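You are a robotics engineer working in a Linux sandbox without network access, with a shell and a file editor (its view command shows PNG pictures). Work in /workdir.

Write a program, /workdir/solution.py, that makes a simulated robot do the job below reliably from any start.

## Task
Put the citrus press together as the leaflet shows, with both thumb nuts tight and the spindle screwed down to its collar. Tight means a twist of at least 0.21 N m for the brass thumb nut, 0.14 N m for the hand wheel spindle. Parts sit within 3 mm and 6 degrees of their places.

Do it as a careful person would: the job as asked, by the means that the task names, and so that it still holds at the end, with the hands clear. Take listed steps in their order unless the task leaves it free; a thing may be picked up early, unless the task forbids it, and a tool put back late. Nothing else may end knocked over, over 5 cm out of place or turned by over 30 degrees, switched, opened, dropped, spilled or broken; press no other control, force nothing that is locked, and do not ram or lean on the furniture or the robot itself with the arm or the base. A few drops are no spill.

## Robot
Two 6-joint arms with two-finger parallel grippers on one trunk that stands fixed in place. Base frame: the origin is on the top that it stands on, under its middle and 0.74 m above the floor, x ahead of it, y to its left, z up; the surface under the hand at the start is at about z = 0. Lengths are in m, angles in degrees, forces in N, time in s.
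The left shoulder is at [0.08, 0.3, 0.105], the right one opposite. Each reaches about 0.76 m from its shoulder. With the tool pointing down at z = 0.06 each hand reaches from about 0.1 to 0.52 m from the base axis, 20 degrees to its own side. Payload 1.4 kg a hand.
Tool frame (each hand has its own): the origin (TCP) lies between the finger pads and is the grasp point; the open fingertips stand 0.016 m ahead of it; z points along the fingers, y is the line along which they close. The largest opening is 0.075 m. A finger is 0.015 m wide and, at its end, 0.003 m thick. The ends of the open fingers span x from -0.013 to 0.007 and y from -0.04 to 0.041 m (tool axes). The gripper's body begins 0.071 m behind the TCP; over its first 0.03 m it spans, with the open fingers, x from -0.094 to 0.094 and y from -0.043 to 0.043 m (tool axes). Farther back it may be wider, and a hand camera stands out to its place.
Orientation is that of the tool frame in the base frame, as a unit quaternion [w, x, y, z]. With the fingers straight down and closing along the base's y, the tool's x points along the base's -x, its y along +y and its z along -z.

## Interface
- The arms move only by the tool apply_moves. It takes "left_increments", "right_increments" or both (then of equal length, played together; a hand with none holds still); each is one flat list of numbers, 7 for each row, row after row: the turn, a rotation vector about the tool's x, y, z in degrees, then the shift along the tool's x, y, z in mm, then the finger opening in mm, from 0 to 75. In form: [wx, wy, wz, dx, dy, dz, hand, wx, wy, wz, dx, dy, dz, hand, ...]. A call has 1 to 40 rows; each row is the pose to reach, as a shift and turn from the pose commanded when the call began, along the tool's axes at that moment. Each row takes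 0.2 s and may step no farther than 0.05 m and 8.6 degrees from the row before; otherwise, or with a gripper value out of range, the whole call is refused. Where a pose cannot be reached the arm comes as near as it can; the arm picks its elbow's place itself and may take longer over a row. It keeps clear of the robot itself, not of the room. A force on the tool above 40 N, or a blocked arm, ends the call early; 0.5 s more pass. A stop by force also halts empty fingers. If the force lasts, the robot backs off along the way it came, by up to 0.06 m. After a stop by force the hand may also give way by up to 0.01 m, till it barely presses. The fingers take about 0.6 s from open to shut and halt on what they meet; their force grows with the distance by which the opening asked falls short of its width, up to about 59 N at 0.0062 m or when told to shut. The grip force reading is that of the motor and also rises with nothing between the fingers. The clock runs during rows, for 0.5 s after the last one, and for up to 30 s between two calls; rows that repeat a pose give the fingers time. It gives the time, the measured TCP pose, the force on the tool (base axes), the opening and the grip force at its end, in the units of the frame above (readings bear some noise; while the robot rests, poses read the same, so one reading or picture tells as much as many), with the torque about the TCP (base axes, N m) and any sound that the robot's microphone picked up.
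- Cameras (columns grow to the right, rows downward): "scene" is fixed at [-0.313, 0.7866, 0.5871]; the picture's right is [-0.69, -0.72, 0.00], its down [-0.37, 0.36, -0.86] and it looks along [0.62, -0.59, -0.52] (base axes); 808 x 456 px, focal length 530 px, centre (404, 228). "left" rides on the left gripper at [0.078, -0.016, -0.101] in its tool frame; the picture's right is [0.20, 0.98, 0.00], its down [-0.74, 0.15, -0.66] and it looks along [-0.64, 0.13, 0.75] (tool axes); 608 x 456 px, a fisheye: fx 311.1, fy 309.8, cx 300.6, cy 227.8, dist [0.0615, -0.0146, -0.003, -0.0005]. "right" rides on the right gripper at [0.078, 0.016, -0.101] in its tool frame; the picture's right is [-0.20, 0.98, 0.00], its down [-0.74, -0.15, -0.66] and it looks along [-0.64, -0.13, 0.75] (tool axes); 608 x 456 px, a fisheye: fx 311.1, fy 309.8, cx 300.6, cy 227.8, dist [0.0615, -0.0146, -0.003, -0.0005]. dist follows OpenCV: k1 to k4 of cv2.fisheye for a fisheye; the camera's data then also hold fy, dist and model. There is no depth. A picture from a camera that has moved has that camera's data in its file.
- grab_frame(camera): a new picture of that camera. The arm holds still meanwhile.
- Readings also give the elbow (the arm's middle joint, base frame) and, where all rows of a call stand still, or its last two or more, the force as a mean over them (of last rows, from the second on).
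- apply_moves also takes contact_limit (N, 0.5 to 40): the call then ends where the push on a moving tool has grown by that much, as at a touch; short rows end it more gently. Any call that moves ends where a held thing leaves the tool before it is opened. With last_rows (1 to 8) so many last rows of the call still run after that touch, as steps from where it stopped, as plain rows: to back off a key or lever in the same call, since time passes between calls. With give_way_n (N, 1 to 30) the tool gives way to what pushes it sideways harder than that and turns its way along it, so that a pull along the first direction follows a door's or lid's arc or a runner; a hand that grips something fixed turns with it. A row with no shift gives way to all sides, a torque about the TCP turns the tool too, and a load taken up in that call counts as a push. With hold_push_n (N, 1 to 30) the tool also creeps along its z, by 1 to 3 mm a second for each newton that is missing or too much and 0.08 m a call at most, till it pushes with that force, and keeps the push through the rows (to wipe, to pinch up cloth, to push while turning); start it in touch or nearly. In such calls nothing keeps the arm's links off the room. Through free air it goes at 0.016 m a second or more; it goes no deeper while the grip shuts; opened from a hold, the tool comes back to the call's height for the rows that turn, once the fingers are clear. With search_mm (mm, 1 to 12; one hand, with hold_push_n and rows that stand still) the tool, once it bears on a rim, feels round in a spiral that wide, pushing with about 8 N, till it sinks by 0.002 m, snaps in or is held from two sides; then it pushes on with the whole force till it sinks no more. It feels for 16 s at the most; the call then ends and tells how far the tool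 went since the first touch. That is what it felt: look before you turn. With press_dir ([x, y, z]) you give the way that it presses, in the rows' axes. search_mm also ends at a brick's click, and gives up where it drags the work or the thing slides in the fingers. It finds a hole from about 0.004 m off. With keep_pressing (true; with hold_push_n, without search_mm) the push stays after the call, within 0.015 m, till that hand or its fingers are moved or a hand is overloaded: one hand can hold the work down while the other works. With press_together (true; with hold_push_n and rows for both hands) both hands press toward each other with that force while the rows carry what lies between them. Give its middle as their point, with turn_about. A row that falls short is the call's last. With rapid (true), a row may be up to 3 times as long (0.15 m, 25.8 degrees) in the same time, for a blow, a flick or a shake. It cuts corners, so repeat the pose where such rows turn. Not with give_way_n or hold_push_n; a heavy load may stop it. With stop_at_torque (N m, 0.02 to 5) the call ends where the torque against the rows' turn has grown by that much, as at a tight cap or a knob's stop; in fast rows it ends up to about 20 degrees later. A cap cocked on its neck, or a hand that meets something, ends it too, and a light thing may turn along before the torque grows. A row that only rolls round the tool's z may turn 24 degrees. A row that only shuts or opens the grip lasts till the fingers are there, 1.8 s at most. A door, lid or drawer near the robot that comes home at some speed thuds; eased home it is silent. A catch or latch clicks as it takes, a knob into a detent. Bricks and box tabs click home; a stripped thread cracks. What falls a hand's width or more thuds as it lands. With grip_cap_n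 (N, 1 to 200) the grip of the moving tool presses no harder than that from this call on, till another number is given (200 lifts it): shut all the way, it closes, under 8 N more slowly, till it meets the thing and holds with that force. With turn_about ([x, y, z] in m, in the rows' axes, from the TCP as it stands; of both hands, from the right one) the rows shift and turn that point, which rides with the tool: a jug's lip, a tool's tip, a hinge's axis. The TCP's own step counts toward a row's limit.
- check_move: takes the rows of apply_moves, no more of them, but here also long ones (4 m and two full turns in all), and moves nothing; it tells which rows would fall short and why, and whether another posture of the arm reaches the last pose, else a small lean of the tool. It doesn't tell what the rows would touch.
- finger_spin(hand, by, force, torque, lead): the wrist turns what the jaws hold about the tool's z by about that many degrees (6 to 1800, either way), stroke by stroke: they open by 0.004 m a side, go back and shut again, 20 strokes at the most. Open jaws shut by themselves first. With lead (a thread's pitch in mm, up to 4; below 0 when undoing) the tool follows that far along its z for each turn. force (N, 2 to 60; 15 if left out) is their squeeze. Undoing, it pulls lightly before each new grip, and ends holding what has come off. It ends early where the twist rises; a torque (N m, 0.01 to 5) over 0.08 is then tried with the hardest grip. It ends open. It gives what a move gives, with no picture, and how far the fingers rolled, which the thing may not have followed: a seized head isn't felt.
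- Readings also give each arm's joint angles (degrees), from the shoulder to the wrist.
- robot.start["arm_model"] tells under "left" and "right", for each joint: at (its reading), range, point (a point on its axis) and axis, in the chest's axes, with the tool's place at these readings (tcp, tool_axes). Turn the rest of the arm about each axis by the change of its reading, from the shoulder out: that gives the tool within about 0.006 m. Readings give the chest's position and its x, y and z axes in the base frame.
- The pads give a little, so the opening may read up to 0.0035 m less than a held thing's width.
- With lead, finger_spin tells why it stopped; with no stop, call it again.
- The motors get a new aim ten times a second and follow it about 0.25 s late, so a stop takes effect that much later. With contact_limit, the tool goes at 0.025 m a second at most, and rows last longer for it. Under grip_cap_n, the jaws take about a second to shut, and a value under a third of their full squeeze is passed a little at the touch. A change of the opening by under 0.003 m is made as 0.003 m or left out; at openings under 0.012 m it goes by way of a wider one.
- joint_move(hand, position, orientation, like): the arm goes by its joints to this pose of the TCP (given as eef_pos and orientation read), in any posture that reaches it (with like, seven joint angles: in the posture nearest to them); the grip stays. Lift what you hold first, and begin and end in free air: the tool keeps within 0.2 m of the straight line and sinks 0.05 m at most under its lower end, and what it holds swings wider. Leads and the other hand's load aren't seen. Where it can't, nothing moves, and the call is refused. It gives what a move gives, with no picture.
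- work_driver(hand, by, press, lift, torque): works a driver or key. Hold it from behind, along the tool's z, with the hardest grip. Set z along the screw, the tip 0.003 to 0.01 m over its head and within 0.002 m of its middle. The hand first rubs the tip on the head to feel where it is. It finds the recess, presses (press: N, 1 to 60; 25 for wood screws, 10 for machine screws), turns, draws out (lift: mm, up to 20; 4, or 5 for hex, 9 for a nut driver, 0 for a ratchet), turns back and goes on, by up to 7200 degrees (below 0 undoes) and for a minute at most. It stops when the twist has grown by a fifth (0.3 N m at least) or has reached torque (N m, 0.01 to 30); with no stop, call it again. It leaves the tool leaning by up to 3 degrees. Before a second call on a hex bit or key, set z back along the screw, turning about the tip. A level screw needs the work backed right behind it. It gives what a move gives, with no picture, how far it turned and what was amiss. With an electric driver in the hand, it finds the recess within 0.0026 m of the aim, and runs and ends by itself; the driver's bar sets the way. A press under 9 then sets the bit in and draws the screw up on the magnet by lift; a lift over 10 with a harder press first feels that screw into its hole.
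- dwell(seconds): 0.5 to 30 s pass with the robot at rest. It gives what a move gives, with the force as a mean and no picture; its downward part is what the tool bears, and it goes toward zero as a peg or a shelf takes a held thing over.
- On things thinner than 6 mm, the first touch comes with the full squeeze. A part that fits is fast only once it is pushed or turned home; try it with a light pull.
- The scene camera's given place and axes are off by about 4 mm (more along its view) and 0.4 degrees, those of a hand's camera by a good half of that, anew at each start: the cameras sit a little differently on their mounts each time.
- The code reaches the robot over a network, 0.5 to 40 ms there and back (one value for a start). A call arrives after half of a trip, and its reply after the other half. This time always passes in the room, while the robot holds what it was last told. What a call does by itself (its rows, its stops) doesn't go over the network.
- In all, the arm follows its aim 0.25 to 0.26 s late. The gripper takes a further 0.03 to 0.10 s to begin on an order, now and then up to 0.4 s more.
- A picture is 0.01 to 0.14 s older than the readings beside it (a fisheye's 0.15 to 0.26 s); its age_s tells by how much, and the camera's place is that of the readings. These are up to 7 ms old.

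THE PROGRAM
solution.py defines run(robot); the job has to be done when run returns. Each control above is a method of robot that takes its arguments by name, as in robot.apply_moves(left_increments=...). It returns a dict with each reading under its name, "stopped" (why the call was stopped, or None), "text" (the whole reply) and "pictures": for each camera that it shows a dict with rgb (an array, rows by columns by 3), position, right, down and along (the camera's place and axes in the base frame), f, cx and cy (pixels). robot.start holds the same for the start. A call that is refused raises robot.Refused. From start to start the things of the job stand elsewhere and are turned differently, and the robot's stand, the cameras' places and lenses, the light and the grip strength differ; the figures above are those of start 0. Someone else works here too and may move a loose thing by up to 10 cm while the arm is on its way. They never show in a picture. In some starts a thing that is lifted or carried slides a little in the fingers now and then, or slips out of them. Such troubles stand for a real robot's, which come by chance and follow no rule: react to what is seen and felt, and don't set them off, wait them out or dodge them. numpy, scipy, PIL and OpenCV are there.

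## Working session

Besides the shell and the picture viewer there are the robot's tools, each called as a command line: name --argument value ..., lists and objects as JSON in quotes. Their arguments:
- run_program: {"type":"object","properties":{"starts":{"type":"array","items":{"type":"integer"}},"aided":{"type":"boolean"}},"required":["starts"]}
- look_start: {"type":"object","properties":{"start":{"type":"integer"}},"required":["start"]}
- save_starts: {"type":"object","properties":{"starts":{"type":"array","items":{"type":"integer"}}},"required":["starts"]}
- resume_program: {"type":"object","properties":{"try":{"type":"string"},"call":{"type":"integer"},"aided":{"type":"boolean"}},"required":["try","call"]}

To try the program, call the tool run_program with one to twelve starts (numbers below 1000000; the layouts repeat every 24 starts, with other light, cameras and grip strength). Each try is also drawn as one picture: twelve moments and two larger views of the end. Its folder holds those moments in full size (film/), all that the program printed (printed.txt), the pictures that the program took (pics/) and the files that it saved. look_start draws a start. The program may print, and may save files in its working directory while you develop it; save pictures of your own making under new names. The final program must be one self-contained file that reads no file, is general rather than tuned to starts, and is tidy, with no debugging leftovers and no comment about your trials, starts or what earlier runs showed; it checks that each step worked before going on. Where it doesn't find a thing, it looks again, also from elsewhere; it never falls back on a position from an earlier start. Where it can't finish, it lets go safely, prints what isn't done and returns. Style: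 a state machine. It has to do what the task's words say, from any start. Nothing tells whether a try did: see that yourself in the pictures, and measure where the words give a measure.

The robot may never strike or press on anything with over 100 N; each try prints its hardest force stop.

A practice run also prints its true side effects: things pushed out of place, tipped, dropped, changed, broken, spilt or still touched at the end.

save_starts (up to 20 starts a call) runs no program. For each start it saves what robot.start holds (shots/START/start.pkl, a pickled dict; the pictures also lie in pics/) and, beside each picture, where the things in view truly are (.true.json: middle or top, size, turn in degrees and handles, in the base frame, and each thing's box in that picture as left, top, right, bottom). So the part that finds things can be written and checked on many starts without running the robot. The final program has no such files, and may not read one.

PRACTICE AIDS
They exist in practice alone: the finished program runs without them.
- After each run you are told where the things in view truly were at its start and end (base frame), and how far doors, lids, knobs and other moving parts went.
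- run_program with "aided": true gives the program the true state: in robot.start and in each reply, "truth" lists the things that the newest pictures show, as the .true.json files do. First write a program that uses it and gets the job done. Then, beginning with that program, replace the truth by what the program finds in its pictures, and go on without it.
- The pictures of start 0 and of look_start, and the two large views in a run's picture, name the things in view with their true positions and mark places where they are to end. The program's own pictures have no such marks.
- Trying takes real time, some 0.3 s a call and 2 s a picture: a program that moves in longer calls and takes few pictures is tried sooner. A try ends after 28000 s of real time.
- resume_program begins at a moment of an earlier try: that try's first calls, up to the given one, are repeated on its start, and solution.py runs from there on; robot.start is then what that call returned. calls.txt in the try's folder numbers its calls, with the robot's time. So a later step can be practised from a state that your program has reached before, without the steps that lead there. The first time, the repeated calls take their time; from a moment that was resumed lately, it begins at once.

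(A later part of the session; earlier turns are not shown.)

```bash
cd /workdir; cat src/00_head.py src/10_geometry.py src/20_parts.py
```

```text
"""Put the citrus press together with two arms.

The program is a state machine (class Job, at the end). It rests on three layers:

* Scene: a Kalman filter over the arms' calibration and the pose of every part. It is fed by
  fitting the parts' outlines to the edges in the hand cameras' pictures.
* Planner: grasps, viewpoints and routes that keep clear of everything in the scene.
* Rig: motion with allowance for the joints' friction, and pictures.

Lengths are in mm and angles in degrees. Poses are 4 x 4 matrices. A twist is a rotation vector
followed by a shift.
"""
from dataclasses import dataclass, field
from functools import lru_cache

import cv2
import numpy as np
from scipy.ndimage import distance_transform_edt
from scipy.sparse.csgraph import dijkstra
from scipy.spatial import ConvexHull
from scipy.spatial.transform import Rotation

cv2.setNumThreads(1)
RANDOM = np.random.default_rng(0)


class Setback(Exception):
    """A step did not work; the state machine decides how to go on."""


# ---------------------------------------------------------------------------------------------
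# Poses and solids
# ---------------------------------------------------------------------------------------------
X, Y, Z = 0, 1, 2


def turn(axis, degrees):
    """Rotation about a coordinate axis; an array of angles gives an array of poses."""
    angle = np.radians(degrees)
    i, j = (axis + 1) % 3, (axis + 2) % 3
    pose = np.zeros(np.shape(angle) + (4, 4))
    pose[..., axis, axis] = pose[..., 3, 3] = 1
    pose[..., i, i] = pose[..., j, j] = np.cos(angle)
    pose[..., j, i] = np.sin(angle)
    pose[..., i, j] = -pose[..., j, i]
    return pose


def shift(x=0.0, y=0.0, z=0.0):
    """Translation; arrays of coordinates give an array of poses."""
    offset = np.stack(np.broadcast_arrays(x, y, z), -1)
    pose = turn(Z, np.zeros(offset.shape[:-1]))
    pose[..., :3, 3] = offset
    return pose


def pose_of(rotation, position):
    pose = shift(*np.moveaxis(np.asarray(position, float), -1, 0))
    pose[..., :3, :3] = rotation
    return pose


def inverse(pose):
    back = np.swapaxes(pose[..., :3, :3], -1, -2)
    return pose_of(back, -(back @ pose[..., :3, 3:])[..., 0])


def carry(pose, points):
    """The points (n x 3), moved by a pose or by each of an array of poses."""
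    return np.asarray(points, float) @ np.swapaxes(pose[..., :3, :3], -1, -2) + pose[..., None, :3, 3]


def twisted(twist):
    twist = np.asarray(twist, float)
    return pose_of(Rotation.from_rotvec(twist[..., :3], degrees=True).as_matrix(), twist[..., 3:])


def twist_of(pose):
    spin = Rotation.from_matrix(pose[..., :3, :3]).as_rotvec(degrees=True)
    return np.concatenate([spin, pose[..., :3, 3]], -1)


def adjoint(pose):
    """The matrix that takes a twist in the pose's own axes to the outer frame."""
    rotation = pose[:3, :3]
    lever = np.radians(np.cross(pose[:3, 3], rotation.T).T)
    return np.block([[rotation, np.zeros((3, 3))], [lever, rotation]])


def length(vectors):
    return np.sqrt(np.einsum('...i,...i', vectors, vectors))


def unit(vectors):
    return vectors / np.maximum(length(vectors), 1e-9)[..., None]


def heading(vector):
    return np.degrees(np.arctan2(vector[..., 1], vector[..., 0]))


def angle_between(a, b):
    return np.degrees(np.arccos(np.clip((unit(a) * unit(b)).sum(-1), -1, 1)))


def along(start, end, spacing):
    """Points spread over a straight edge, with its direction at each."""
    count = max(1, int(round(length(end - start) / spacing)))
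    points = start + ((np.arange(count) + 0.5) / count)[:, None] * (end - start)
    return points, np.tile(unit(end - start), (count, 1))


SKIN = 0.8  # a surface this near before a point does not hide it
FAR = 100  # distances from a solid are told up to this


class Lathe:
    """A solid of revolution, from its closed (radius, height) profile, running anticlockwise.

    The corners listed in `smooth` show an edge only where they are part of the silhouette.
    """

    def __init__(self, profile, x=0.0, smooth=()):
        self.profile = np.array(profile, float)
        self.at = np.array([x, 0.0, 0.0])
        self.smooth = smooth
        self.low = self.profile[:, 1].min()
        self.radius, self.high = self.profile.max(0)
        inside = np.zeros((int(2 * (self.high - self.low + 2 * FAR)) + 1, int(2 * (self.radius + FAR)) + 1), np.uint8)
        cv2.fillPoly(inside, [np.round(2 * (self.profile + [0, FAR - self.low])).astype(np.int32)], 1)
        self.gaps = (distance_transform_edt(1 - inside) - distance_transform_edt(inside)) / 2

    def corners(self):
        return self.at + [(x, y, z) for x in (-self.radius, self.radius)
                          for y in (-self.radius, self.radius) for z in (self.low, self.high)]

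    def gap(self, points):
        """Distance of the points from the solid (below zero inside)."""
        row = np.clip(2 * (points[:, 2] - self.low + FAR) + 0.5, 0, self.gaps.shape[0] - 1)
        column = np.minimum(2 * np.hypot(points[:, 0] - self.at[0], points[:, 1]) + 0.5, self.gaps.shape[1] - 1)
        return self.gaps[row.astype(int), column.astype(int)]

    def outline(self, eye, spacing):
        """Points and directions along the rims, and along the flanks as seen from the eye."""
        pieces, eye = [], eye - self.at
        for index, (radius, height) in enumerate(self.profile):
            if radius > 0:
                count = 4 * max(2, int(round(np.pi * radius / spacing / 2)))
                angle = (np.arange(count) + 0.5) * 2 * np.pi / count
                if index in self.smooth:
                    dr, dz = np.diff(self.profile[index - 1:index + 2], axis=0).T
                    facing = np.outer(eye[0] * np.cos(angle) + eye[1] * np.sin(angle) - radius, dz) - (eye[2] - height) * dr
                    angle = angle[facing.prod(1) < 0]
                cos, sin = np.cos(angle), np.sin(angle)
                pieces.append((np.c_[radius * cos, radius * sin, 0 * sin + height], np.c_[-sin, cos, 0 * sin]))
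        for (r0, z0), (r1, z1) in zip(self.profile, self.profile[1:]):
            if z1 - z0 < 1.5 or r0 + r1 == 0:
                continue
            grazing = (r0 + (r1 - r0) * (eye[2] - z0) / (z1 - z0)) / max(np.hypot(eye[0], eye[1]), 1e-6)
            if abs(grazing) < 1:
                for angle in np.arctan2(eye[1], eye[0]) + np.arccos(grazing) * np.array([1, -1]):
                    cos, sin = np.cos(angle), np.sin(angle)
                    pieces.append(along(np.array([r0 * cos, r0 * sin, z0]), np.array([r1 * cos, r1 * sin, z1]), spacing))
        points, directions = map(np.vstack, zip(*pieces))
        return points + self.at, directions

    def hides(self, eye, points):
        """Whether the solid lies between the eye and each point."""
        ray, eye = points - eye, eye - self.at
        reach = length(ray)[:, None]
        dx, dy, dz = (ray / reach).T[:, :, None]
        (r0, z0), (r1, z1) = self.profile.T, np.roll(self.profile, -1, 0).T
        flat = z0 == z1
        slope = (r1 - r0) / np.where(flat, 1, z1 - z0)
        radius = r0 + slope * (eye[2] - z0)
        a = dx * dx + dy * dy - (slope * dz) ** 2
        b = eye[0] * dx + eye[1] * dy - radius * slope * dz
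        root = b * b - a * (eye[0] ** 2 + eye[1] ** 2 - radius ** 2)
        with np.errstate(divide='ignore', invalid='ignore'):
            run = (z0 - eye[2]) / dz
            hit = flat & (run > 0) & (run < reach - SKIN)
            across = np.hypot(eye[0] + run * dx, eye[1] + run * dy)
            hit &= (across - r0) * (across - r1) < 0
            for sign in (1, -1):
                run = (sign * np.sqrt(root) - b) / a
                height = eye[2] + run * dz
                hit |= ~flat & (run > 0) & (run < reach - SKIN) & ((height - z0) * (height - z1) < 0)
        return hit.any(1)


class Block:
    """A convex solid with flat faces, from its corners."""

    def __init__(self, corners):
        self.points = np.array(corners, float)
        self.faces = np.unique(ConvexHull(self.points).equations.round(6), axis=0)
        touching = np.abs(self.points @ self.faces[:, :3].T + self.faces[:, 3]) < 1e-2
        self.edges = np.argwhere(np.triu(touching.astype(int) @ touching.T >= 2, 1))

    def corners(self):
        return self.points

    def gap(self, points):
        return (points @ self.faces[:, :3].T + self.faces[:, 3]).max(1)

    def outline(self, eye, spacing):
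        return tuple(map(np.vstack, zip(*[along(*self.points[edge], spacing) for edge in self.edges])))

    def hides(self, eye, points):
        ray = points - eye
        reach = length(ray)
        closing = (ray / reach[:, None]) @ self.faces[:, :3].T
        run = -(self.faces[:, :3] @ eye + self.faces[:, 3]) / np.where(closing == 0, 1e-12, closing)
        enter = np.where(closing < 0, run, 0).max(1)
        return enter < np.minimum(np.where(closing < 0, np.inf, run).min(1), reach) - SKIN


def box(x, y, z):
    return Block([(i, j, k) for i in x for j in y for k in z])


def tube(outer, inner, low, high, x=0.0):
    return Lathe([(inner, low), (outer, low), (outer, high), (inner, high)], x)


def eye_ring(outer, inner, high, x=0.0):
    """A tube whose hole is chamfered at both ends."""
    return Lathe([(inner + 1.2, 0), (outer, 0), (outer, high), (inner + 1.2, high), (inner, high - 1.2), (inner, 1.2)], x)


class Shape:
    """A rigid thing made of solids."""

    def __init__(self, *solids):
        self.solids = solids
        corners = np.vstack([solid.corners() for solid in solids])
        self.low, self.high = corners.min(0), corners.max(0)
        self.middle = (self.low + self.high) / 2
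        self.size = length(self.high - self.low) / 2

    def gap(self, points):
        return np.min([solid.gap(points) for solid in self.solids], 0)

    def hides(self, eye, points):
        ray = unit(points - eye)
        passing = np.flatnonzero(length(np.cross(ray, self.middle - eye)) < self.size)
        hidden = np.zeros(len(points), bool)
        if len(passing):
            hidden[passing] = np.any([solid.hides(eye, points[passing]) for solid in self.solids], 0)
        return hidden

    def edges(self, eye, spacing):
        return tuple(map(np.vstack, zip(*[solid.outline(eye, spacing) for solid in self.solids])))

    def outline(self, eye, spacing):
        """The edge points that the thing itself does not hide, with their directions."""
        points, directions = self.edges(eye, spacing)
        shown = ~self.hides(eye, points)
        return points[shown], directions[shown]


# ---------------------------------------------------------------------------------------------
# The parts. Each has its origin in the middle of its underside, with z up as it is fitted.
# ---------------------------------------------------------------------------------------------
POST = 72.0  # the posts stand this far to either side of the base's middle
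POST_THREAD, POST_TOP = 226.0, 241.0


def pointing(azimuth, tilt):
    """Tool orientation with the fingers tilted from straight down toward an azimuth."""
    return turn(Z, azimuth) @ turn(Y, 180 - np.asarray(tilt, float))


@dataclass(eq=False)
class Hold:
    """A way to hold a part: the tool's pose in the part's axes, and the width between the fingers."""
    tool: np.ndarray
    width: float
    drawback: float


def pinches(width, floors, tilts, places=(shift(),), drawback=0.0):
    """Holds that lean toward the x axis of each place, with the fingertips down to each floor."""
    sines, cosines = np.sin(np.radians(tilts)), np.cos(np.radians(tilts))
    return [Hold(place @ shift(4.5 * sin, 0, floor + 7 * cos + 8 * abs(sin)) @ pointing(0, tilt) @ shift(1, 0, -9),
                 width, drawback + abs(tilt) / 30)
            for place in places for floor in floors for tilt, sin, cos in zip(tilts, sines, cosines)]


def girths(width, height, short=0.0):
    """Holds from all sides for a round part that has fallen over, with the fingertips so far short of the usual."""
    return [Hold(shift(z=height) @ pointing(0, tilt) @ shift(1, 0, -9 - short), width, 2)
            for tilt in (*range(-138, -60, 12), *range(32, 120, 12))]


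def lying(low, high):
    """The pose in which a round part lies on two of its rims, each given by its radius and height."""
    return turn(Y, heading(np.subtract(high, low))) @ shift(-low[0], 0, -low[1])


@dataclass(eq=False)
class Kind:
    name: str
    shape: Shape
    period: float = 0  # it looks the same after this turn about z; 0 if it is round
    colour: str = 'steel'
    patch: tuple = (0, 0, 0)  # a point of the part near which that colour shows from above
    holds: list = ()
    rests: list = field(default_factory=lambda: [shift()])  # how it may lie on the table
    tumbles: list = ()  # how else it may lie after a fall
    rescues: list = ()  # the further holds that are needed then
    weight: float = 0.0  # N
    agreement: float = 0.3  # at least this share of its outline meets edges in a picture that shows it

    def turns(self):
        """The turns about z that make no difference."""
        return turn(Z, np.arange(0, 360, self.period or 7.5))


def post(x):
    return Lathe([(0, 16), (8.9, 16), (8.9, 112), (4.95, 112), (4.95, POST_THREAD), (3.5, POST_THREAD),
                  (3.5, POST_TOP), (0, POST_TOP)], x)


STEEP, LEANING = range(-20, 41, 10), (0, 10, 20, 26, 32, 38, 44, 48, 52, 60, 68)
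BASE = Kind('base', Shape(box((-95, 95), (-60, 60), (0, 16)), tube(32.4, 28.9, 16, 20.4), post(POST), post(-POST)),
            180, 'green', (0, 0, 16))
CUP = Kind('cup', Shape(Lathe([(0, 0), (25.6, 0), (29, 50), (26.8, 50), (23.6, 2), (0, 2)])),
           holds=pinches(56, [30], STEEP), weight=0.8,
           tumbles=[lying((25.6, 0), (29, 50)), lying((29, 50), (0, 50))], rescues=girths(55, 27))
SIEVE = Kind('sieve', Shape(Lathe([(0, 0), (18.8, 0), (26.5, 14), (29.5, 14), (29.5, 26), (26.3, 26), (16.4, 2.6),
                                   (0, 2.6)])), 0, 'yellow', (0, 0, 20), pinches(59, [16], STEEP), weight=0.15)
CRADLE = Kind('cradle', Shape(tube(39.8, 32, 0, 12), eye_ring(12.7, 5.4, 12, POST), eye_ring(12.7, 5.4, 12, -POST),
                              box((38, 61), (-7.9, 7.9), (1, 11.4)), box((-61, -38), (-7.9, 7.9), (1, 11.4))), 180,
              holds=pinches(8, [2.5], LEANING, [turn(Z, around) @ shift(35.6) @ turn(Z, side)
                                                for around in range(45, 136, 15) for side in (90, -90)]),
              weight=1.1, agreement=0.28)
FUNNEL = Kind('funnel', Shape(Lathe([(9.8, 0), (13.8, 0), (13.8, 6), (30.5, 22), (30.5, 28), (36, 28), (36, 44),
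                                     (33, 44), (33, 31), (27.2, 31), (27.2, 24), (9.8, 7)])),
              holds=pinches(3.5, [33.5], STEEP, shift(y=[34.1, -34.1])), tumbles=[lying((13.8, 0), (36, 28))],
              rescues=pinches(3.5, [33], (-50, -40, -30, 50), shift(y=[34.1, -34.1])), weight=0.8)
CONE = Kind('cone', Shape(Lathe([(0, 0), (31.5, 0), (31.5, 2.5), (22.8, 2.5), (22.7, 23.5), (17.4, 33.2), (7.8, 39),
                                 (0, 41)], smooth=(4, 5, 6))), 0, 'orange', (0, 0, 20), pinches(45, [13.5], STEEP),
            tumbles=[lying((31.5, 2.5), (17.4, 33.2))], rescues=girths(45, 18), weight=0.3)
DOME = Kind('dome', Shape(Lathe([(0, 0), (30.45, 0), (30.45, 25.3), (26.9, 32.8), (22.2, 39.4), (9.7, 45.4), (9.7, 58),
                                 (0, 58)], smooth=(2, 3, 4))), holds=pinches(19.6, [46], STEEP), weight=0.95,
            tumbles=[lying((30.45, 0), (30.45, 25)), lying((22.2, 39.4), (9.7, 58))], rescues=girths(61, 17))
SLEEVE = Kind('sleeve', Shape(tube(9.1, 5.2, 0, 90)), 0, 'black', (0, 0, 50), pinches(18.2, [36, 58], range(30, 66, 5)),
              tumbles=[lying((9.1, 0), (9.1, 90))], rescues=girths(18.2, 52, 4), weight=0.25)
YOKE = Kind('yoke', Shape(tube(17, 5.9, 0, 14), tube(12.6, 5.3, 0, 14, POST), tube(12.6, 5.3, 0, 14, -POST),
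                          box((14, 62), (-8, 8), (1, 13.5)), box((-62, -14), (-8, 8), (1, 13.5))),
            180, 'green', (0, 0, 12),
            pinches(34, [2.5], LEANING, turn(Z, [-29, -15, 0, 15, 29]), 1)
            + pinches(34, [5], LEANING, turn(Z, [-37, 37]), 3) + pinches(16, [2.5], LEANING, shift([-36, 36]), 1.5),
            weight=2.2)
NUT = Kind('nut', Shape(Lathe([(3.9, 0), (8.5, 0), (8.5, 5.2), (13.9, 5.2), (13.9, 15.6), (3.9, 15.6)])),
           0, 'brass', (0, 0, 12), pinches(28, [3.5], LEANING), weight=0.7,
           tumbles=[lying((13.9, 5), (13.9, 15)), lying((13.9, 15.6), (0, 15.6))], rescues=girths(28, 7, 4))
SPINDLE = Kind('spindle', Shape(Lathe([(0, 0), (4.1, 0), (5.3, 6), (5.3, 38), (11, 38), (11, 43), (5.9, 43), (5.9, 62.8),
                                       (22.2, 62.8), (23.7, 64.2), (23.7, 76), (22.2, 77.4), (0, 77.4)],
                                      smooth=(2, 8, 9, 10, 11))),
               0, 'black', (0, 0, 69),
               pinches(48, [58], (-40, -30, -20, *range(28, 101, 8)))
               + [Hold(shift(23, 0, 70) @ turn(Y, -90) @ turn(Z, roll), 15.5, 0) for roll in (90, -90)],
               [shift(z=3.9) @ turn(Y, 72), shift(z=13.5) @ turn(Y, 81)], weight=0.9, agreement=0.26)
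PEGS = shift([-62, -10], 0, 9.6)  # where the sleeves stand on the board
BOARD = Kind('peg board', Shape(box((-85, 85), (-28, 28), (0, 9.6)), box((35, 75), (-20, 20), (9.6, 50)),
                                *(Lathe([(0, 9.6), (4, 9.6), (4, 39), (0, 39)], x) for x in PEGS[:, X, 3])),
             360, 'beech', (55, 0, 48),
             pinches(8, [12], LEANING, [peg @ turn(Z, around) for peg in PEGS for around in range(0, 360, 20)]))
PERCHES = {YOKE: shift(55, 0, 50), NUT: shift(64, 9, 50)}  # where these can rest on the board's block
LEAFLET = Kind('leaflet', Shape(  # a wedge, with the green plan that is printed on its front
    Block([(x, y, z) for x in (-210, 210) for y, z in ((-96, 0), (40, 265), (96, 0))]),
    Block([(x, y + depth, z) for x in (66, 176) for y, z in ((-91.4, 9), (-60.1, 70)) for depth in (-0.5, 4)])),
    360, 'green', (84, -85, 22))


@dataclass
class Thread:
    pitch: float
    twist: float  # N m that make it tight
    grip: float  # N with which the pads slip at about twice that twist


@dataclass(eq=False)
class Step:
    """A step of the leaflet: a part and its seat, in the base's axes."""
    kind: Kind
    seat: np.ndarray
    narrows: tuple  # the heights at which it has to find its way in, from the top down
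    play: float  # how far to the side it may be there
    thread: Thread = None

    @property
    def loose(self):
        """Whether it has room to sit off its place, as neither a post nor a thread guides it."""
        return self.narrows[0] < POST_THREAD


STEPS = [Step(CUP, shift(z=18), (20.4,), 3),
         Step(SIEVE, shift(z=54), (68,), 4),
         Step(CRADLE, shift(z=112), (POST_TOP, POST_THREAD), 1.8),
         Step(FUNNEL, shift(z=96), (124,), 4),
         Step(CONE, shift(z=127), (140,), 1.5),
         Step(DOME, shift(z=130), (168,), 4),
         *(Step(SLEEVE, shift(x, 0, 124), (POST_TOP, POST_THREAD), 1.6) for x in (POST, -POST)),
         Step(YOKE, shift(z=214), (POST_TOP, POST_THREAD), 1.7),
         *(Step(NUT, shift(x, 0, 228), (POST_TOP,), 1, Thread(1.25, 0.21, 200)) for x in (POST, -POST)),
         Step(SPINDLE, shift(z=190), (228,), 2, Thread(1.75, 0.14, 22))]
```

```bash
cd /workdir; cat src/60_planner.py
```

```text
# ---------------------------------------------------------------------------------------------
# Planning: clearance, routes, grasps and viewpoints
# ---------------------------------------------------------------------------------------------
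ROOMY = 30.0  # more clearance than this is no better
# On its way a hand keeps clear of the height of what has not been found yet, or may have been moved.
TALLEST, SLEEVE_TOPS, CRUISE = 265.0, 100.0, 48.0
LIFT = 72.0  # a part is lifted and lowered straight by this much
DRAG = 36.0  # the peg board may be slid aside by this much
LINK_MARGINS = (5.0, -4.0)  # added to the bulk of the arm's links: as a rule, and where there is no other way
SWING_ROOM = 12.0  # the fingers open this much wider to swing back round a threaded part
# With the wrist bent farther to the side, or the elbow straighter, the hand cannot be steered finely.
STEADY_WRIST, STEADY_ELBOW = 74.0, 46.0
JOINT_COST = np.array([1.3, 1.3, 1.3, 0.8, 0.7, 0.6])
HIGH = np.array([0, -40, 93, 69, 0, 0], float)  # drawn in, above everything on the table


@dataclass(eq=False)
class Place:
    """A pose at which a part is taken or set down, and from how far above it goes straight there."""
    world: np.ndarray
    rise: float = LIFT
    holder: Thing = None  # the base, if the place is in the press
    threaded: bool = False


def ball_gaps(centres, radii, other_centres, other_radii):
    squares = (centres ** 2).sum(-1)[..., :, None] + (other_centres ** 2).sum(-1)[..., None, :]
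    squares -= 2 * centres @ np.swapaxes(other_centres, -1, -2)
    return (np.sqrt(np.abs(squares)) - radii[:, None] - other_radii).min((-1, -2))


def gape(width):
    """How wide the fingers open round a part."""
    return min(max(width + 9, 17), OPEN)


def load_balls(thing, pose):
    """Balls along the rims and flanks of a thing that lies at that pose in the tool."""
    points, _ = thing.kind.shape.edges(np.array([500.0, 0, 0]), 11)
    points = points[np.unique(np.round(points / 9), axis=0, return_index=True)[1]]
    return np.c_[carry(pose, points), np.full(len(points), 2)]


class Planner:
    def __init__(self, scene):
        self.scene, self.floor, self.link_margin = scene, TALLEST, LINK_MARGINS[0]
        self.shunned = []  # arms and tool poses with which something has gone wrong

    def clearance(self, arm, q, opening, load=(), ignore=(), floor=None, alone=False):
        """The least gap (mm) that the arm has in each posture.

        With a floor, the hand has to keep above that height; without, the fingertips and the load
        may go down to the table. With `alone` the other arm is taken to have gone aside.
        """
        reachable, q = np.atleast_1d(arm.leeway(q)) > 0, np.nan_to_num(q)
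        centres, radii = arm.balls(q, opening, load)
        count, fingers = len(load), 2 * len(FINGER_BALLS)
        hand = count + fingers + len(arm.hand_balls)
        gaps = centres[..., 2] - radii - (floor or 0)
        gaps[:, -len(LINK_BALLS[1]):] = ROOMY
        if floor is None:
            gaps[:, :count] = ROOMY
            tips = gaps[:, count:count + fingers]
            tips += np.tile(np.clip(FINGER_BALLS[:, 2] + 25, 0, ROOMY), 2) * np.clip(tips / 1.5, 0, 1)
        to_wall = (self.scene.walls[:, 3] - centres @ self.scene.walls[:, :3].T).min(-1) - radii
        gaps = np.minimum(gaps, np.minimum(to_wall, 6 + 14 * to_wall / SILL))
        things = [thing for thing in self.scene.known() if thing not in ignore and thing.holder is not arm]
        wider = np.broadcast_to(radii + self.link_margin * (np.arange(len(radii)) >= hand), gaps.shape)
        for index, (shape, pose) in enumerate(self.scene.fixtures + [(thing.kind.shape, thing.world()) for thing in things]):
            near = length(centres - carry(pose, [shape.middle])[0]) < shape.size + wider + ROOMY
            if index < len(self.scene.fixtures):
                near[:, -len(LINK_BALLS[1]):] = False
            if near.any():
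                gaps[near] = np.minimum(gaps[near], shape.gap(carry(inverse(pose), centres[near])) - wider[near])
        upper = slice(-len(LINK_BALLS[1]) - 2, None)
        least = np.minimum(gaps.min(1), ball_gaps(centres[:, :hand], radii[:hand], centres[:, upper], radii[upper]))
        least = np.minimum(least, 2 * arm.body_gap(q) - 15)
        other, bulk = self.scene.other(arm), upper if alone else slice(None)
        other_centres, other_radii = other.balls(other.aside if alone else np.vstack([other.q, *other.ahead]), OPEN)
        for posture in other_centres:
            least = np.minimum(least, ball_gaps(centres, radii, posture[bulk], other_radii[bulk]) - 18)
        return np.where(reachable, np.minimum(least, ROOMY), -ROOMY)

    def route(self, arm, goal):
        """Postures that lead to the goal on straight joint moves, by a lazily checked road map; or None."""
        load = load_balls(arm.load, arm.load.pose) if arm.load else ()
        ends = np.array([np.clip(arm.q, *(arm.limits + arm.calibration[ZERO, None] + [3, -3]).T), goal])

        def room(q):
            return self.clearance(arm, q, arm.opening, load, floor=self.floor)

        end_room = room(ends)

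        def passable(a, b, margin):
            q = np.linspace(a, b, int(np.abs((b - a) * JOINT_COST).max() / 2) + 2)
            from_ends = np.abs((q[:, None] - ends) * JOINT_COST).max(2)
            return (room(q) >= np.minimum((end_room - 2 + np.maximum(from_ends - 4, 0) / 2).min(1), margin)).all()

        if passable(*ends, 20):
            return [goal]
        high = np.array([HIGH + [end[0], 0, 0, 0, 0, 0] for end in ends])
        nodes = [ends] + [ends + share * (high - ends) for share in (0.25, 0.5, 1)] + [high + [0, -18, 14, 8, 0, 0]]
        nodes += [arm.solve(shift(z=rise) @ arm.tool(ends)) for rise in (40, 90, 150)]
        nodes += [ends - [0, back, 0, 0, 0, 0] for back in (12, 25)]
        for count, margin in ((30, 20), (100, 20), (150, 12)):
            between = RANDOM.uniform(size=(count, 1))
            lifted = RANDOM.uniform(size=(count, 1))
            nodes.append((1 - lifted) * (ends[0] + between * (ends[1] - ends[0])) + lifted * (high[0] + between * (high[1] - high[0]))
                         + RANDOM.normal(size=(count, 6)) * np.sqrt(count) * [1.5, 2, 2, 2, 2, 3])
            stops = np.vstack(nodes)
            stops = np.vstack([ends, stops[2:][room(stops[2:]) > margin - 5]])
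            cost = length((stops[:, None] - stops) * JOINT_COST) + 15
            checked = set()
            for _ in range(150):
                distance, before = dijkstra(cost, indices=1, return_predecessors=True)
                if distance[0] > 5000:
                    break
                path = [0]
                while path[-1] != 1:
                    path.append(before[path[-1]])
                for a, b in zip(path, path[1:]):
                    if (a, b) not in checked and not passable(stops[a], stops[b], margin):
                        cost[a, b] = cost[b, a] = 1e4
                        break
                    checked.add((a, b))
                else:
                    return list(stops[path[1:]])
        return None

    def viewpoint(self, arm, points, distances=(150, 260), avoid=(), elevations=(25, 85), subjects=(), unlike=()):
        """A posture from which the arm's camera sees the points well, across the directions to avoid."""
        scene, middle, count = self.scene, np.mean(points, 0), 1500
        distance = RANDOM.uniform(*distances, count)
        toward = heading(middle - arm.foot[:3, 3]) + RANDOM.uniform(-110, 110, count)
        sight = pointing(toward, 90 - RANDOM.uniform(*elevations, count))
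        ahead = turn(Y, RANDOM.uniform(10, 34, count)) @ turn(X, RANDOM.uniform(-18, 18, count))
        tools = sight @ turn(Z, RANDOM.uniform(-40, 40, count)) @ ahead
        eyes = middle - distance[:, None] * sight[:, :3, Z]
        tools[:, :3, 3] = eyes - tools[:, :3, :3] @ arm.mount[:3, 3]
        q = arm.solve(tools)
        worth = -distance / 150 - length(np.nan_to_num(q - arm.q) * JOINT_COST) / 300
        for direction in avoid:
            worth += 2 * np.minimum(length(np.cross(sight[:, :3, Z], unit(direction))), 0.85)
        if len(unlike):
            worth += length(np.nan_to_num(q[:, None] - unlike)).min(1) / 20
        chosen = np.flatnonzero(arm.leeway(q) > 4)
        chosen = chosen[np.argsort(-worth[chosen])[:250]]
        if len(chosen):
            chosen = chosen[self.clearance(arm, q[chosen], arm.opening, floor=self.floor) > 18][:40]
        screens = [thing for thing in scene.known() if thing not in subjects]
        for index in chosen:
            view = View(arm, scene.other(arm), q=q[index])
            shown = view.lens.covers(view.lens.pixels(carry(inverse(view.camera()), points)))
            hidden = (~shown | scene.hidden(view, points, screens)).mean()
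            worth[index] -= 4 * hidden + 10 * (hidden > 0.7)
        chosen = chosen[worth[chosen] > -8]
        return q[chosen[worth[chosen].argmax()]] if len(chosen) else None

    def sight_lines(self, view, points):
        """How well a view shows each of some points on the table."""
        camera = view.camera()
        worth = sight_worth(view.lens, camera, points)
        shown = worth > 0
        worth[shown] *= ~self.scene.hidden(view, points[shown], self.scene.known())
        return worth

    def vantage(self, arm, points, wanted):
        """The posture that shows the most of the wanted points on the table."""
        q = RANDOM.uniform((-125, -55, 25, 10, -75, -112), (125, 50, 135, 85, 75, 112), (6000, 6))
        q = q[(arm.leeway(q) > 4) & (arm.tool(q)[:, Z, 3] > self.floor + 30)][:2500]
        q = q[self.clearance(arm, q, arm.opening, floor=self.floor) > 20][:250]
        if not len(q):
            return None
        some = RANDOM.choice(len(points), 250, p=wanted / wanted.sum())
        cameras = arm.tool(q) @ arm.mount
        worth = sight_worth(arm.lens, cameras, points[some])
        shown, inside = worth > 0, carry(inverse(cameras), points[some])
        for shape, pose in hand_shapes(inverse(arm.mount), arm.opening):
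            worth[shown] *= ~shape.hides(np.linalg.inv(pose)[:3, 3], carry(np.linalg.inv(pose), inside[shown]))
        effort = 1 + length((q - arm.q) * JOINT_COST) / 500
        best = np.argsort(-worth.sum(1) / effort)[:10]
        gains = np.array([self.sight_lines(View(arm, self.scene.other(arm), q=q[i]), points) @ wanted for i in best])
        return q[best[(gains / effort[best]).argmax()]]

    # --- taking and placing ---

    def ease(self, arm, tools, rise, opening, thing):
        """How easily the arm can work at each tool pose, and straight above it; below zero if it cannot."""
        heights = np.linspace(0, rise, int(rise / 35) + 2)
        q = arm.solve(shift(z=heights[:, None]) @ tools)
        leeway = arm.leeway(q).min(0)
        room, reachable = np.zeros(len(tools)), leeway > 1
        if reachable.any():
            gaps = self.clearance(arm, q[:, reachable].reshape(-1, 6), opening, ignore=[thing], alone=True)
            room[reachable] = gaps.reshape(len(heights), -1).min(0)
        ease = 10 + 14 * np.tanh(room / 12) + 7 * np.tanh(leeway / 6)
        ease -= np.clip(np.abs(q[0, :, 4]) - STEADY_WRIST, 0, 9) + np.clip(STEADY_ELBOW - q[-1, :, 2], 0, 20) / 5
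        for shunned in (tool for owner, tool in self.shunned if owner is arm):
            alike = (tools[:, :3, :3] * shunned[:3, :3]).sum((1, 2)) > 1 + 2 * np.cos(np.radians(22))
            ease[alike & (length(tools[:, :3, 3] - shunned[:3, 3]) < 60)] *= 0.65
        return np.where(reachable & (room > 1.5), ease, -1)

    def widest(self, arm, tool, rise, thing, width):
        """The widest opening that is of use round a part, as far as there is room for it."""
        q = arm.solve(shift(z=np.linspace(0, rise, 4)) @ tool)
        for opening in np.minimum(width + np.array([20, 14]), OPEN):
            if self.clearance(arm, q, opening, ignore=[thing]).min() >= min(self.clearance(arm, q, gape(width), ignore=[thing]).min(), 6):
                return max(opening, gape(width))
        return gape(width)

    def lane(self, arm, tool, opening, thing=None, hold=None, alone=True):
        """Tool poses on a straight way from a tight place to a roomier one; None if there is none."""
        load = load_balls(thing, inverse(hold)) if thing else ()
        ways = np.vstack([pointing(np.arange(0, 360, 15), tilt)[:, :3, Z] for tilt in (90, 125)] + [(0, 0, 1)])
        ways = np.vstack([ways, tool[:3, X], -tool[:3, X], -tool[:3, Z]])
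        ways = ways[ways[:, Z] > -0.3]

        def room(tools):
            return self.clearance(arm, arm.solve(tools), opening, load, [thing], self.floor, alone)

        first = room(tool[None])[0]
        least, best, most = np.full(len(ways), ROOMY), [], first
        for distance in np.arange(12, 290, 12):
            if most > 19 or not len(ways):
                break
            tools = pose_of(np.eye(3), distance * ways) @ tool
            gaps = room(tools)
            least = np.minimum(least, gaps)
            keep = least > min(first - 1.5, 4)
            choice = np.argmax(np.where(least >= least.max() - 3, np.minimum(gaps, 20) + least / 10, -ROOMY))
            if keep[choice] and gaps[choice] > min(most + 1, 19):
                best, most = [tools[choice]], gaps[choice]
            ways, least = ways[keep], least[keep]
        return best if most > 11 else None

    def options(self, arm, thing, world, rise, holds):
        """For each hold the tool poses (by the part's turns) that have the part at `world`, and their ease."""
        tools = world @ thing.kind.turns() @ np.array([hold.tool for hold in holds])[:, None]
        ease = np.full(tools.shape[:2], -1.0)
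        for width in {hold.width for hold in holds}:
            some = [hold.width == width for hold in holds]
            ease[some] = self.ease(arm, tools[some].reshape(-1, 4, 4), rise, gape(width), thing).reshape(sum(some), -1)
        slant = np.degrees(np.arcsin(np.abs(tools[..., Z, Y])))
        return tools, np.where(ease > 0, ease - slant / 2, ease)

    def swings(self, arm, thing, seat, rise, holds):
        """As `options`, but with how many degrees the hand can swing the part clockwise from each pose."""
        holds = [Hold(hold.tool, hold.width + SWING_ROOM, 0) for hold in holds]
        tools, ease = self.options(arm, thing, seat, rise, holds)
        free = (ease > 0) & (self.options(arm, thing, shift(z=6) @ seat, 0, holds)[1] > 21)
        free &= np.abs(arm.solve(tools)[..., 4]) < STEADY_WRIST
        runs = np.cumprod([np.roll(free, steps, 1) for steps in range(22)], 0).sum(0)
        return tools, 7.5 * (runs - 1)

    def placings(self, arm, thing, goal, holds):
        """The options at a goal; on a thread, the easier the farther the hand can swing."""
        if not goal.threaded:
            return self.options(arm, thing, goal.world, goal.rise, holds)
        tools, spans = self.swings(arm, thing, goal.world, goal.rise, holds)
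        return tools, np.where(spans > 20, 14 + np.minimum(spans, 100) / 7 + spans / 200, -1)

    def accesses(self, arm, thing, hold, tools, ease, rise):
        """Those of the tool poses for a hold that have a lane, the easiest first: each index with its lane."""
        for index in np.argsort(-ease)[:6]:
            if ease[index] > 0:
                lane = self.lane(arm, shift(z=rise) @ tools[index], gape(hold.width), thing, hold.tool)
                if lane is not None:
                    yield index, lane

    def takings(self, thing, start):
        """The ways to take a thing from a place: each arm and hold with its options."""
        holds = thing.holds
        return [(arm, hold, (tools, ease, start.rise)) for arm in self.scene.arms
                for hold, tools, ease in zip(holds, *self.options(arm, thing, start.world, start.rise, holds)) if ease.max() > 0]

    def transfer(self, thing, takings, goal):
        """The best of some takings that gets a thing to a goal: its worth, arm and hold; or None."""
        choices = []
        for arm in {arm for arm, *_ in takings}:
            holds, starts = zip(*[(hold, start) for owner, hold, start in takings if owner is arm])
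            for hold, start, tools, ease in zip(holds, starts, *self.placings(arm, thing, goal, holds)):
                if ease.max() > 0:
                    worth = min(start[1].max(), ease.max()) + 0.3 * ease.max() - hold.drawback
                    choices.append((worth, arm, hold, start, (tools, ease, goal.rise)))
        for worth, arm, hold, *ends in sorted(choices, key=lambda choice: -choice[0])[:10]:
            if all(any(self.accesses(arm, thing, hold, *end)) for end in ends):
                return worth, arm, hold
        return None

    def room_for(self, thing, points):
        """The gap that a thing would have to all others, for each of some sets of its points."""
        solids = self.scene.fixtures + [(other.kind.shape, other.world()) for other in self.scene.known() if other is not thing]
        gaps = np.min([shape.gap(carry(inverse(pose), points.reshape(-1, 3))) for shape, pose in solids], 0)
        return gaps.reshape(len(points), -1).min(1)

    def spots(self, thing):
        """Free places where a thing can be set down: as it normally rests or, if it has fallen over, on its side."""
        kind, (board,), count = thing.kind, self.scene.all(BOARD), 250
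        rests = np.array([kind.rests[0], *kind.tumbles[:thing.dropped]])
        spots = shift(RANDOM.uniform(100, 520, count), RANDOM.uniform(-400, 400, count)) @ turn(Z, RANDOM.uniform(0, 360, count))
        spots = spots @ rests[RANDOM.integers(len(rests), size=count)]
        spots = list(spots[self.room_for(thing, carry(spots, load_balls(thing, shift())[:, :3])) > 22])
        if kind in PERCHES and board.pose is not None:
            spots[60:60] = board.world() @ PERCHES[kind] @ turn(Z, np.arange(25, 160, 13) if kind.period else [0])
        return map(Place, spots)

    def stopover(self, thing, takings, goal):
        """The best way to get a thing to its goal in two transfers: worth, first arm and hold, and spot; or None."""
        found = []
        for tried, spot in enumerate(self.spots(thing) if takings else ()):
            if len(found) >= 5 - tried // 25 and max((option[0] for option in found), default=0) > 29 - len(found) - tried / 12:
                break
            first = self.transfer(thing, takings, spot)
            second = first and self.transfer(thing, self.takings(thing, spot), goal)
            if second:
                found.append((min(first[0], second[0]), *first[1:], spot))
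        return max(found, key=lambda option: option[0], default=None)

    def fetch(self, starts, goal):
        """The best way to get one of some things from its start to a goal: thing, arm, hold and stopover; or None."""
        for self.link_margin in LINK_MARGINS:
            takings = {thing: self.takings(thing, start) for thing, start in starts.items()}
            plans = [(plan[0], thing, *plan[1:], None) for thing in starts if (plan := self.transfer(thing, takings[thing], goal))]
            if max((plan[0] for plan in plans), default=0) < 22:
                plans += [(plan[0] - 4, thing, *plan[1:]) for thing in starts if (plan := self.stopover(thing, takings[thing], goal))]
            if plans:
                return max(plans, key=lambda plan: plan[0])[1:]
        self.link_margin = LINK_MARGINS[0]
        return None

    def drag(self, thing):
        """How to slide the empty peg board aside for a thing that it hems in: the arm, hold and spot; or None."""
        (board,), choices = self.scene.all(BOARD), []
        start, middle, outline = board.pose, shift(*BOARD.shape.middle), load_balls(board, shift())[:, :3]
        headings, turns = (each.ravel() for each in np.meshgrid(np.arange(0, 360, 22.5), (0, -14, 14)))
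        for way in np.c_[np.zeros((len(turns), 2)), turns, carry(turn(Z, headings), [(DRAG, 0, 0)])[:, 0]]:
            path = start @ middle @ twisted(np.linspace(0, 1, 5)[:, None] * way) @ inverse(middle)
            gaps = self.room_for(board, carry(path, outline))
            if gaps.min() > min(gaps[0] - 1, 6):
                board.pose = path[-1]
                eases = [ease.max() for *_, (_, ease, _) in self.takings(thing, Place(thing.world()))]
                choices += [(sum(sorted(eases)[-3:]), Place(path[-1]))] * bool(eases)
        board.pose = start
        takings = [(arm, hold, options) for arm, hold, options in self.takings(board, Place(start))
                   if self.clearance(arm, arm.solve(options[0]), gape(hold.width), alone=True)[0] > 1]
        for _, spot in sorted(choices, key=lambda choice: -choice[0]):
            if plan := self.transfer(board, takings, spot):
                return *plan[1:], spot
        return None

    def best_swing(self, thing, goal):
        """The arm, hold and turn from which a threaded part is turned best, and by how much; or None."""
        holds, choices = thing.kind.holds, []
        for arm in self.scene.arms:
            for hold, tools, spans in zip(holds, *self.swings(arm, thing, goal.world, goal.rise, holds)):
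                choices.append((spans.max() - 12 * hold.drawback, arm, hold, tools, spans))
        for _, arm, hold, tools, spans in sorted(choices, key=lambda choice: -choice[0])[:8]:
            if spans.max() > 20 and any(self.accesses(arm, thing, hold, tools, spans - spans.max() + 20, goal.rise)):
                return arm, hold, tools, spans
        return None
```

```bash
cd /workdir; sed -n 1,330p src/90_job.py
```

```text
# ---------------------------------------------------------------------------------------------
# The job
# ---------------------------------------------------------------------------------------------
GRIP_FORCE = 55
RUNNING_GRIP = 8  # N; with this grip the pads slip on a threaded part before it is tight
FELT_TWIST = 0.2  # N m; a smaller twist cannot be told from the joints' friction
ENTRY = 7.0  # a part is lined up this far above where it has to find its way in
SLIDE = (1.5, 9, 1.5, 4, 0.4, 4)  # the twist by which a part may slide between the pads
SETBACKS = 8  # so many things may go wrong in one step


@dataclass(eq=False)
class Errand:
    """One arm taking one part from its place to its seat or, if a spot is given, to that spot."""
    thing: Thing
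    arm: Arm = None
    hold: Hold = None
    start: Place = None
    spot: Place = None
    target: np.ndarray = None  # the tool pose that the hand is going to, or working at
    turned: np.ndarray = field(default_factory=shift)  # the part's turn about its own z there
    span: float = 0.0  # how far the hand can swing it clockwise from there
    grasped: np.ndarray = None  # the part's pose in the tool before it was lifted
    width: float = 0.0  # the opening with which it is held
    clear: float = 0.0  # the height to which it has to be lifted straight to be free
    watched: bool = False  # the other hand's camera looks on
    attempts: int = 0


class Job:
    """Each state is a method that returns the next state, or None at the end."""

    def __init__(self, robot):
        self.scene = Scene(robot.start)
        self.planner = Planner(self.scene)
        self.rig = Rig(robot, self.scene, self.planner)
        self.lookout = Lookout(self.scene, self.planner, self.rig)
        self.steps, self.errand, self.failed, self.setbacks = list(STEPS), None, None, 0
        self.board_dragged = False

    def run(self, state):
        while state and self.setbacks < 2 * SETBACKS:
            try:
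                state = state()
            except Setback as setback:
                print(f'{state.__name__}: {setback}')
                self.failed, self.setbacks, state = state.__name__, self.setbacks + 1, self.recover
        print('Not done: ' + ', '.join(step.kind.name for step in self.steps) if self.steps else 'The press is put together.')

    # --- getting to know the table ---

    def get_up(self):
        for arm in self.scene.arms:
            self.rig.rise(arm)
        return self.find_base

    def find_base(self):
        """Find the base, the leaflet and the wall, keeping within the room that is known to be free."""
        scene, lookout = self.scene, self.lookout
        leaflet, = scene.all(LEAFLET)
        for _ in range(6):
            known = len(lookout.views)
            lookout.near = None if leaflet.pose is None else carry(leaflet.pose, [(40, -150, 0)])[0]
            lookout.sweep(scene.arms[::-1] if known else scene.arms, 4 if leaflet.pose is None else 2)
            if scene.base.pose is not None:
                scene.calibrate(lookout.views[known:])
            elif not scene.detect_base(lookout.views):
                continue
            if scene.detect_wall(lookout.views):
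                self.planner.floor, lookout.near = SLEEVE_TOPS, None
                lookout.study_base(scene.arms[::-1], 3)
                return self.find_parts
        raise Setback('the base or the leaflet is not to be seen')

    def find_parts(self):
        scene, lookout = self.scene, self.lookout
        for _ in range(4):
            lookout.sweep(scene.arms, 3)
            overhead = Overhead(scene, lookout.views)
            scene.walls = scene.wall_behind(*scene.all(LEAFLET), overhead)
            lookout.recognise(overhead)
            if not lookout.missing():
                break
        return self.choose

    def search(self):
        """Look for the part that is needed next, from new places each time: on the table, and on its seat."""
        scene, lookout, kind = self.scene, self.lookout, self.steps[0].kind
        self.planner.floor = SLEEVE_TOPS
        arms = sorted(scene.arms, key=lambda arm: length(arm.tool()[:3, 3] - lookout.near))
        for attempt in range(6):
            lookout.sweep([arms[attempt % 2]], 3)
            lookout.recognise(Overhead(scene, lookout.views))
            missing = [thing for thing in lookout.missing() if thing.kind is kind]
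            if attempt and missing and missing[0].dropped and self.inspect(missing[0], self.seat().world):
                self.errand = Errand(missing[0])
                return self.check
            for thing in missing:
                thing.dropped |= attempt > 1
            if not lookout.missing() or attempt and self.candidates():
                return self.choose
        raise Setback(f'the {kind.name} is not to be found')

    def candidates(self):
        """The parts that could be used for the next step."""
        return [thing for thing in self.scene.known() if thing.kind is self.steps[0].kind and not thing.fitted]

    def lose(self, things):
        """Forget where these things are, and look for them again."""
        print(f'Looking again for the {things[0].name}.')
        self.lookout.begin(things[0].world()[:3, 3])
        self.errand, self.setbacks = None, self.setbacks + 1
        for thing in things:
            thing.pose = thing.holder = None
        return self.search

    def observe(self, arm, thing, *spreads, frame=None, least=None):
        """Take a picture to find a thing that may have shifted, and measure the rest. Returns as `refit`."""
        scene, view = self.scene, self.rig.look(arm)
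        found = scene.refit(view, thing, spreads, frame, least)
        base = scene.measure(view, [other for other in scene.known() if other is not thing]).get(scene.base)
        if base and base.count > 80 and base.agreement < BASE.agreement:
            scene.refit(view, scene.base, [(0, 0, 4, 12, 12, 0), (0, 0, 12, 60, 60, 0)], least=0.42)
        return found

    # --- taking a part ---

    def seat(self):
        step, base = self.steps[0], self.scene.base
        return Place(base.world() @ step.seat, step.narrows[0] + ENTRY - step.seat[Z, 3], base, step.thread is not None)

    def goal(self):
        return self.errand.spot or self.seat()

    def place_of(self, thing):
        """Where a thing is; one that is in the press comes out the way it went in."""
        world, seat = thing.world(), self.seat()
        return Place(world, max(seat.rise - (world - seat.world)[Z, 3], 10) if thing.holder else LIFT, thing.holder)

    def choose(self):
        """Plan the next errand."""
        self.errand, self.planner.floor = None, CRUISE
        if not self.steps or self.setbacks >= SETBACKS:
            return self.finish
        planner, seat, things = self.planner, self.seat(), self.candidates()
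        things = [thing for thing in things if thing.holder] or things
        if not things:
            self.lookout.begin(seat.world[:3, 3])
            return self.search
        if seat.threaded and things[0].holder:
            self.errand = Errand(things[0])
            return self.take_up
        if plan := planner.fetch({thing: self.place_of(thing) for thing in things}, seat):
            thing, arm, hold, spot = plan
            self.errand = Errand(thing, arm, hold, self.place_of(thing), spot)
            return self.reach
        planner.shunned = []
        if things[0].holder:
            raise Setback(f'no hand can take the {things[0].name} out again')
        board, = self.scene.all(BOARD)
        idle = board.pose is not None and not self.board_dragged and all(each.fitted for each in self.scene.all(SLEEVE))
        if self.setbacks and idle and (plan := planner.drag(things[0])):
            self.errand = Errand(board, *plan[:2], self.place_of(board), plan[2])
            return self.reach
        return self.lose(things[:1] + [other for other in self.scene.known() if other.kind.holds and not other.holder
                                       and 0 < length((other.pose - things[0].pose)[:2, 3]) < 150])

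    def approach(self, hold, tools, ease, rise):
        """Take the hand to above the easiest of the tool poses to which there is a way. Returns its index."""
        errand, rig = self.errand, self.rig
        arm, thing = errand.arm, errand.thing
        rig.park(self.scene.other(arm))
        for index, lane in self.planner.accesses(arm, thing, hold, tools, ease, rise):
            errand.target, errand.turned = tools[index], thing.kind.turns()[index]
            way = lane + [shift(z=rise) @ tools[index]]
            if rig.travel(arm, arm.solve(way[0]), None if arm.load else gape(hold.width)):
                rig.glide(arm, way[1:])
                return index
        raise Setback(f'the {arm.name} hand finds no way there for the {thing.name}')

    def still_there(self):
        """Measure the part that is to be taken, as it may have been moved. Returns False if it is gone."""
        thing, world = self.errand.thing, self.errand.thing.world()
        leaning = world[Z, Z] < 0.99
        frame = shift(*carry(world, [thing.kind.patch])[0]) @ turn(Z, heading(world[:3, Z]))
        spread = (0, 4 * leaning, 6 * (leaning or thing.kind.period > 0), 8, 8, 0)
        return self.observe(self.errand.arm, thing, spread, frame=frame) is not False or thing.holder is not None

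    def reach(self):
        """Put the open fingers round the part, and see that it is still there."""
        errand, rig, planner = self.errand, self.rig, self.planner
        arm, thing, hold, rise = errand.arm, errand.thing, errand.hold, errand.start.rise
        (tools,), (ease,) = planner.options(arm, thing, thing.world(), rise, [hold])
        self.approach(hold, tools, ease, rise)
        for _ in range(3):
            if not self.still_there():
                self.withdraw(arm, thing)
                return self.lose([thing])
            tool = thing.world() @ errand.turned @ hold.tool
            if planner.clearance(arm, arm.solve(shift(z=[0, rise]) @ tool), gape(hold.width), ignore=[thing]).min() < -1.5:
                raise Setback(f'there is no room for the hand at the {thing.name}')
            rig.settle(arm, shift(z=rise) @ tool, [(0, 0, 0)], 2.5)
            opening = planner.widest(arm, tool, rise, thing, hold.width)
            rig.glide(arm, [tool], 8, grip=opening if abs(opening - arm.grip) > 3 else None)
            if self.still_there():
                target = thing.world() @ errand.turned @ hold.tool
                if length((target - tool)[:3, 3]) < 3.5 and rig.settle(arm, target, [(0, 0, 10)], 1.4, 0.7) < 3.5:
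                    return self.grasp
            rig.glide(arm, [shift(z=rise) @ tool], 10)
        raise Setback(f'the fingers do not get round the {thing.name}')

    def grasp(self):
        errand, rig, scene = self.errand, self.rig, self.scene
        arm, thing, hold = errand.arm, errand.thing, errand.hold
        rig.shut(arm, GRIP_FORCE)
        dbg('  gripped', thing.name, round(arm.opening, 1), 'of', hold.width)
        if not max(hold.width - 5, 1) < arm.opening < hold.width + 3:
            raise Setback(f'the fingers have not closed on the {thing.name} as they should')
        tool, world = arm.tool(), thing.world()
        aside = carry(inverse(tool) @ world @ errand.turned, [hold.tool[:3, 3]])[0, Y]
        scene.put(thing, tool @ shift(y=-aside) @ inverse(tool) @ world, arm, [1.5, 2, 1.5, 1, 0.4, 1], tool @ shift(z=9))
        scene.loosen(thing, [0, 0, 3 * bool(thing.kind.period), 0, 0, 0])
        arm.load, errand.grasped, errand.width = thing, thing.pose, arm.opening
        errand.start.world, errand.clear = world, world[Z, 3] + errand.start.rise
        if thing.kind is BOARD:  # it is slid along the table
            self.board_dragged = True
            return self.set_down
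        rig.glide(arm, [shift(z=rise) @ tool for rise in (errand.start.rise / 3, errand.start.rise)], 8)
        return self.deliver

    def holding(self):
        return self.errand.arm.opening > max(self.errand.width - 6, 1)

    def see_load(self):
        """See that the part is still in the hand, and measure it there, as it may have slid."""
        arm, thing = self.errand.arm, self.errand.thing
        if not self.holding():
            raise Setback(f'the {thing.name} is not in the hand')
        found = self.observe(arm, thing, SLIDE, (3, 25, 3, 8, 0.4, 8), frame=arm.tool() @ shift(z=9), least=0.24)
        dbg('  in hand', found, twist_of(thing.pose @ inverse(self.errand.grasped)).round(1))
        if found is False and not self.errand.spot:
            raise Setback(f'the {thing.name} does not show where it should in the hand')

    # --- setting it down ---

    def present_hold(self):
        """How the part is held; on the table, one that has sagged in the fingers comes to lie as it was taken."""
        errand = self.errand
        return Hold(inverse(errand.grasped if errand.spot else errand.thing.pose), errand.hold.width, 0)

    def tool_for(self, height):
        """The tool pose that has the part so high above its goal."""
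        return shift(z=height) @ self.goal().world @ self.errand.turned @ self.present_hold().tool

    def height(self):
        """How far the part is above its seat."""
        return (self.errand.thing.world() - self.seat().world)[Z, 3]

    def key_points(self):
        """The points of the part, in its own axes, that must be in line."""
        return [(POST, 0, 0), (-POST, 0, 0)] if self.errand.thing.kind.period else [(0, 0, 0)]

    def deliver(self):
        """Take the part to above its goal."""
        self.see_load()
        errand, goal, hold = self.errand, self.goal(), self.present_hold()
        errand.clear = 0
        (tools,), (ease,) = self.planner.placings(errand.arm, errand.thing, goal, [hold])
        index = self.approach(hold, tools, ease, goal.rise)
        errand.clear = goal.world[Z, 3] + goal.rise
        if goal.threaded:
            errand.span = self.planner.swings(errand.arm, errand.thing, goal.world, goal.rise, [hold])[1][0, index]
        return self.set_down if errand.spot else self.line_up

    def set_down(self):
        if not self.holding():
            raise Setback(f'the {self.errand.thing.name} is not in the hand')
        self.rig.glide(self.errand.arm, [self.tool_for(0)], 6, push=0)
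        return self.release

    def watch(self, points):
        """Have the free hand's camera look at some points, across the line of sight of the working one's."""
        errand, planner, seat = self.errand, self.planner, self.seat()
        arm, watcher = errand.arm, self.scene.other(errand.arm)
        above, swung = self.tool_for(seat.rise), seat.world @ turn(Z, -np.linspace(0, errand.span, 4)) @ inverse(seat.world)
        tools = [self.tool_for(0), self.tool_for(seat.rise / 2), shift(z=25) @ above, *(swung[1:] @ above)[:3 * seat.threaded]]
        arm.ahead = [q for q in arm.solve(np.array(tools)) if arm.leeway(q) > 0]
        sight, q = np.mean(points, 0) - (arm.tool() @ arm.mount)[:3, 3], None
        for distances in ((130, 230), (230, 400)):
            if q is None:
                q = planner.viewpoint(watcher, points, distances, [sight], (5, 55), [errand.thing, self.scene.base])
        arm.ahead = []
        return q is not None and self.rig.travel(watcher, q, OPEN)

    def line_up(self):
        """Bring the part right over its way in, as seen by both hands' cameras."""
        errand, rig, scene = self.errand, self.rig, self.scene
        arm, thing, rise, play = errand.arm, errand.thing, self.seat().rise, self.steps[0].play
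        if play < 2.5 and not errand.watched:
            errand.watched = self.watch(np.vstack([carry(thing.world(), self.key_points()) + [0, 0, z] for z in (-12, 0, 12)]))
        tolerance = max(0.7, 0.35 * play)
        for rounds in range(3):
            self.see_load()
            if errand.watched:
                self.observe(scene.other(arm), thing, (0.5, 3, 0.5, 2, 0.3, 2), frame=arm.tool() @ shift(z=9))
            points = carry(thing.pose, self.key_points())
            miss = length((carry(arm.tool(), points) - carry(self.tool_for(rise), points)) * [1, 1, 0.3]).max()
            dbg('  miss', round(miss, 2), 'sd', np.sqrt(np.diag(scene.doubt(thing, (0, 0, 0), scene.base))).round(2))
            rig.settle(arm, self.tool_for(rise), points, tolerance)
            if miss < tolerance + 0.8 + 0.5 * rounds:
                break
        return self.lower

    def sink(self, height, slack=2.0):
        """Lower the part to a height above its seat, jiggling it under a light push if it catches.

        Once it has been jiggled, it may stay above that height by the slack.
        """
        errand, rig = self.errand, self.rig
        arm, thing = errand.arm, errand.thing
        for radius in (0, 1.2, 2.2, 3.2):
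            if radius:
                share = np.linspace(0, 1, 21)[1:]
                around, size = 5 * np.pi * share, radius * np.minimum(1, 3 * np.minimum(share, 1 - share))
                centre = shift(*thing.world()[:3, 3])
                swing = turn(Z, 0.6 * size * np.sin(around * 0.6) * bool(thing.kind.period))
                sway = shift(size * np.cos(around), size * np.sin(around)) @ centre @ swing @ inverse(centre)
                rig.glide(arm, sway @ self.tool_for(self.height()), 3, push=2 + radius / 2)
            if not radius or self.height() > height + 2:
                rig.glide(arm, [self.tool_for(height)], 3 if self.height() - height < 30 else 8, push=min(radius, 1))
```

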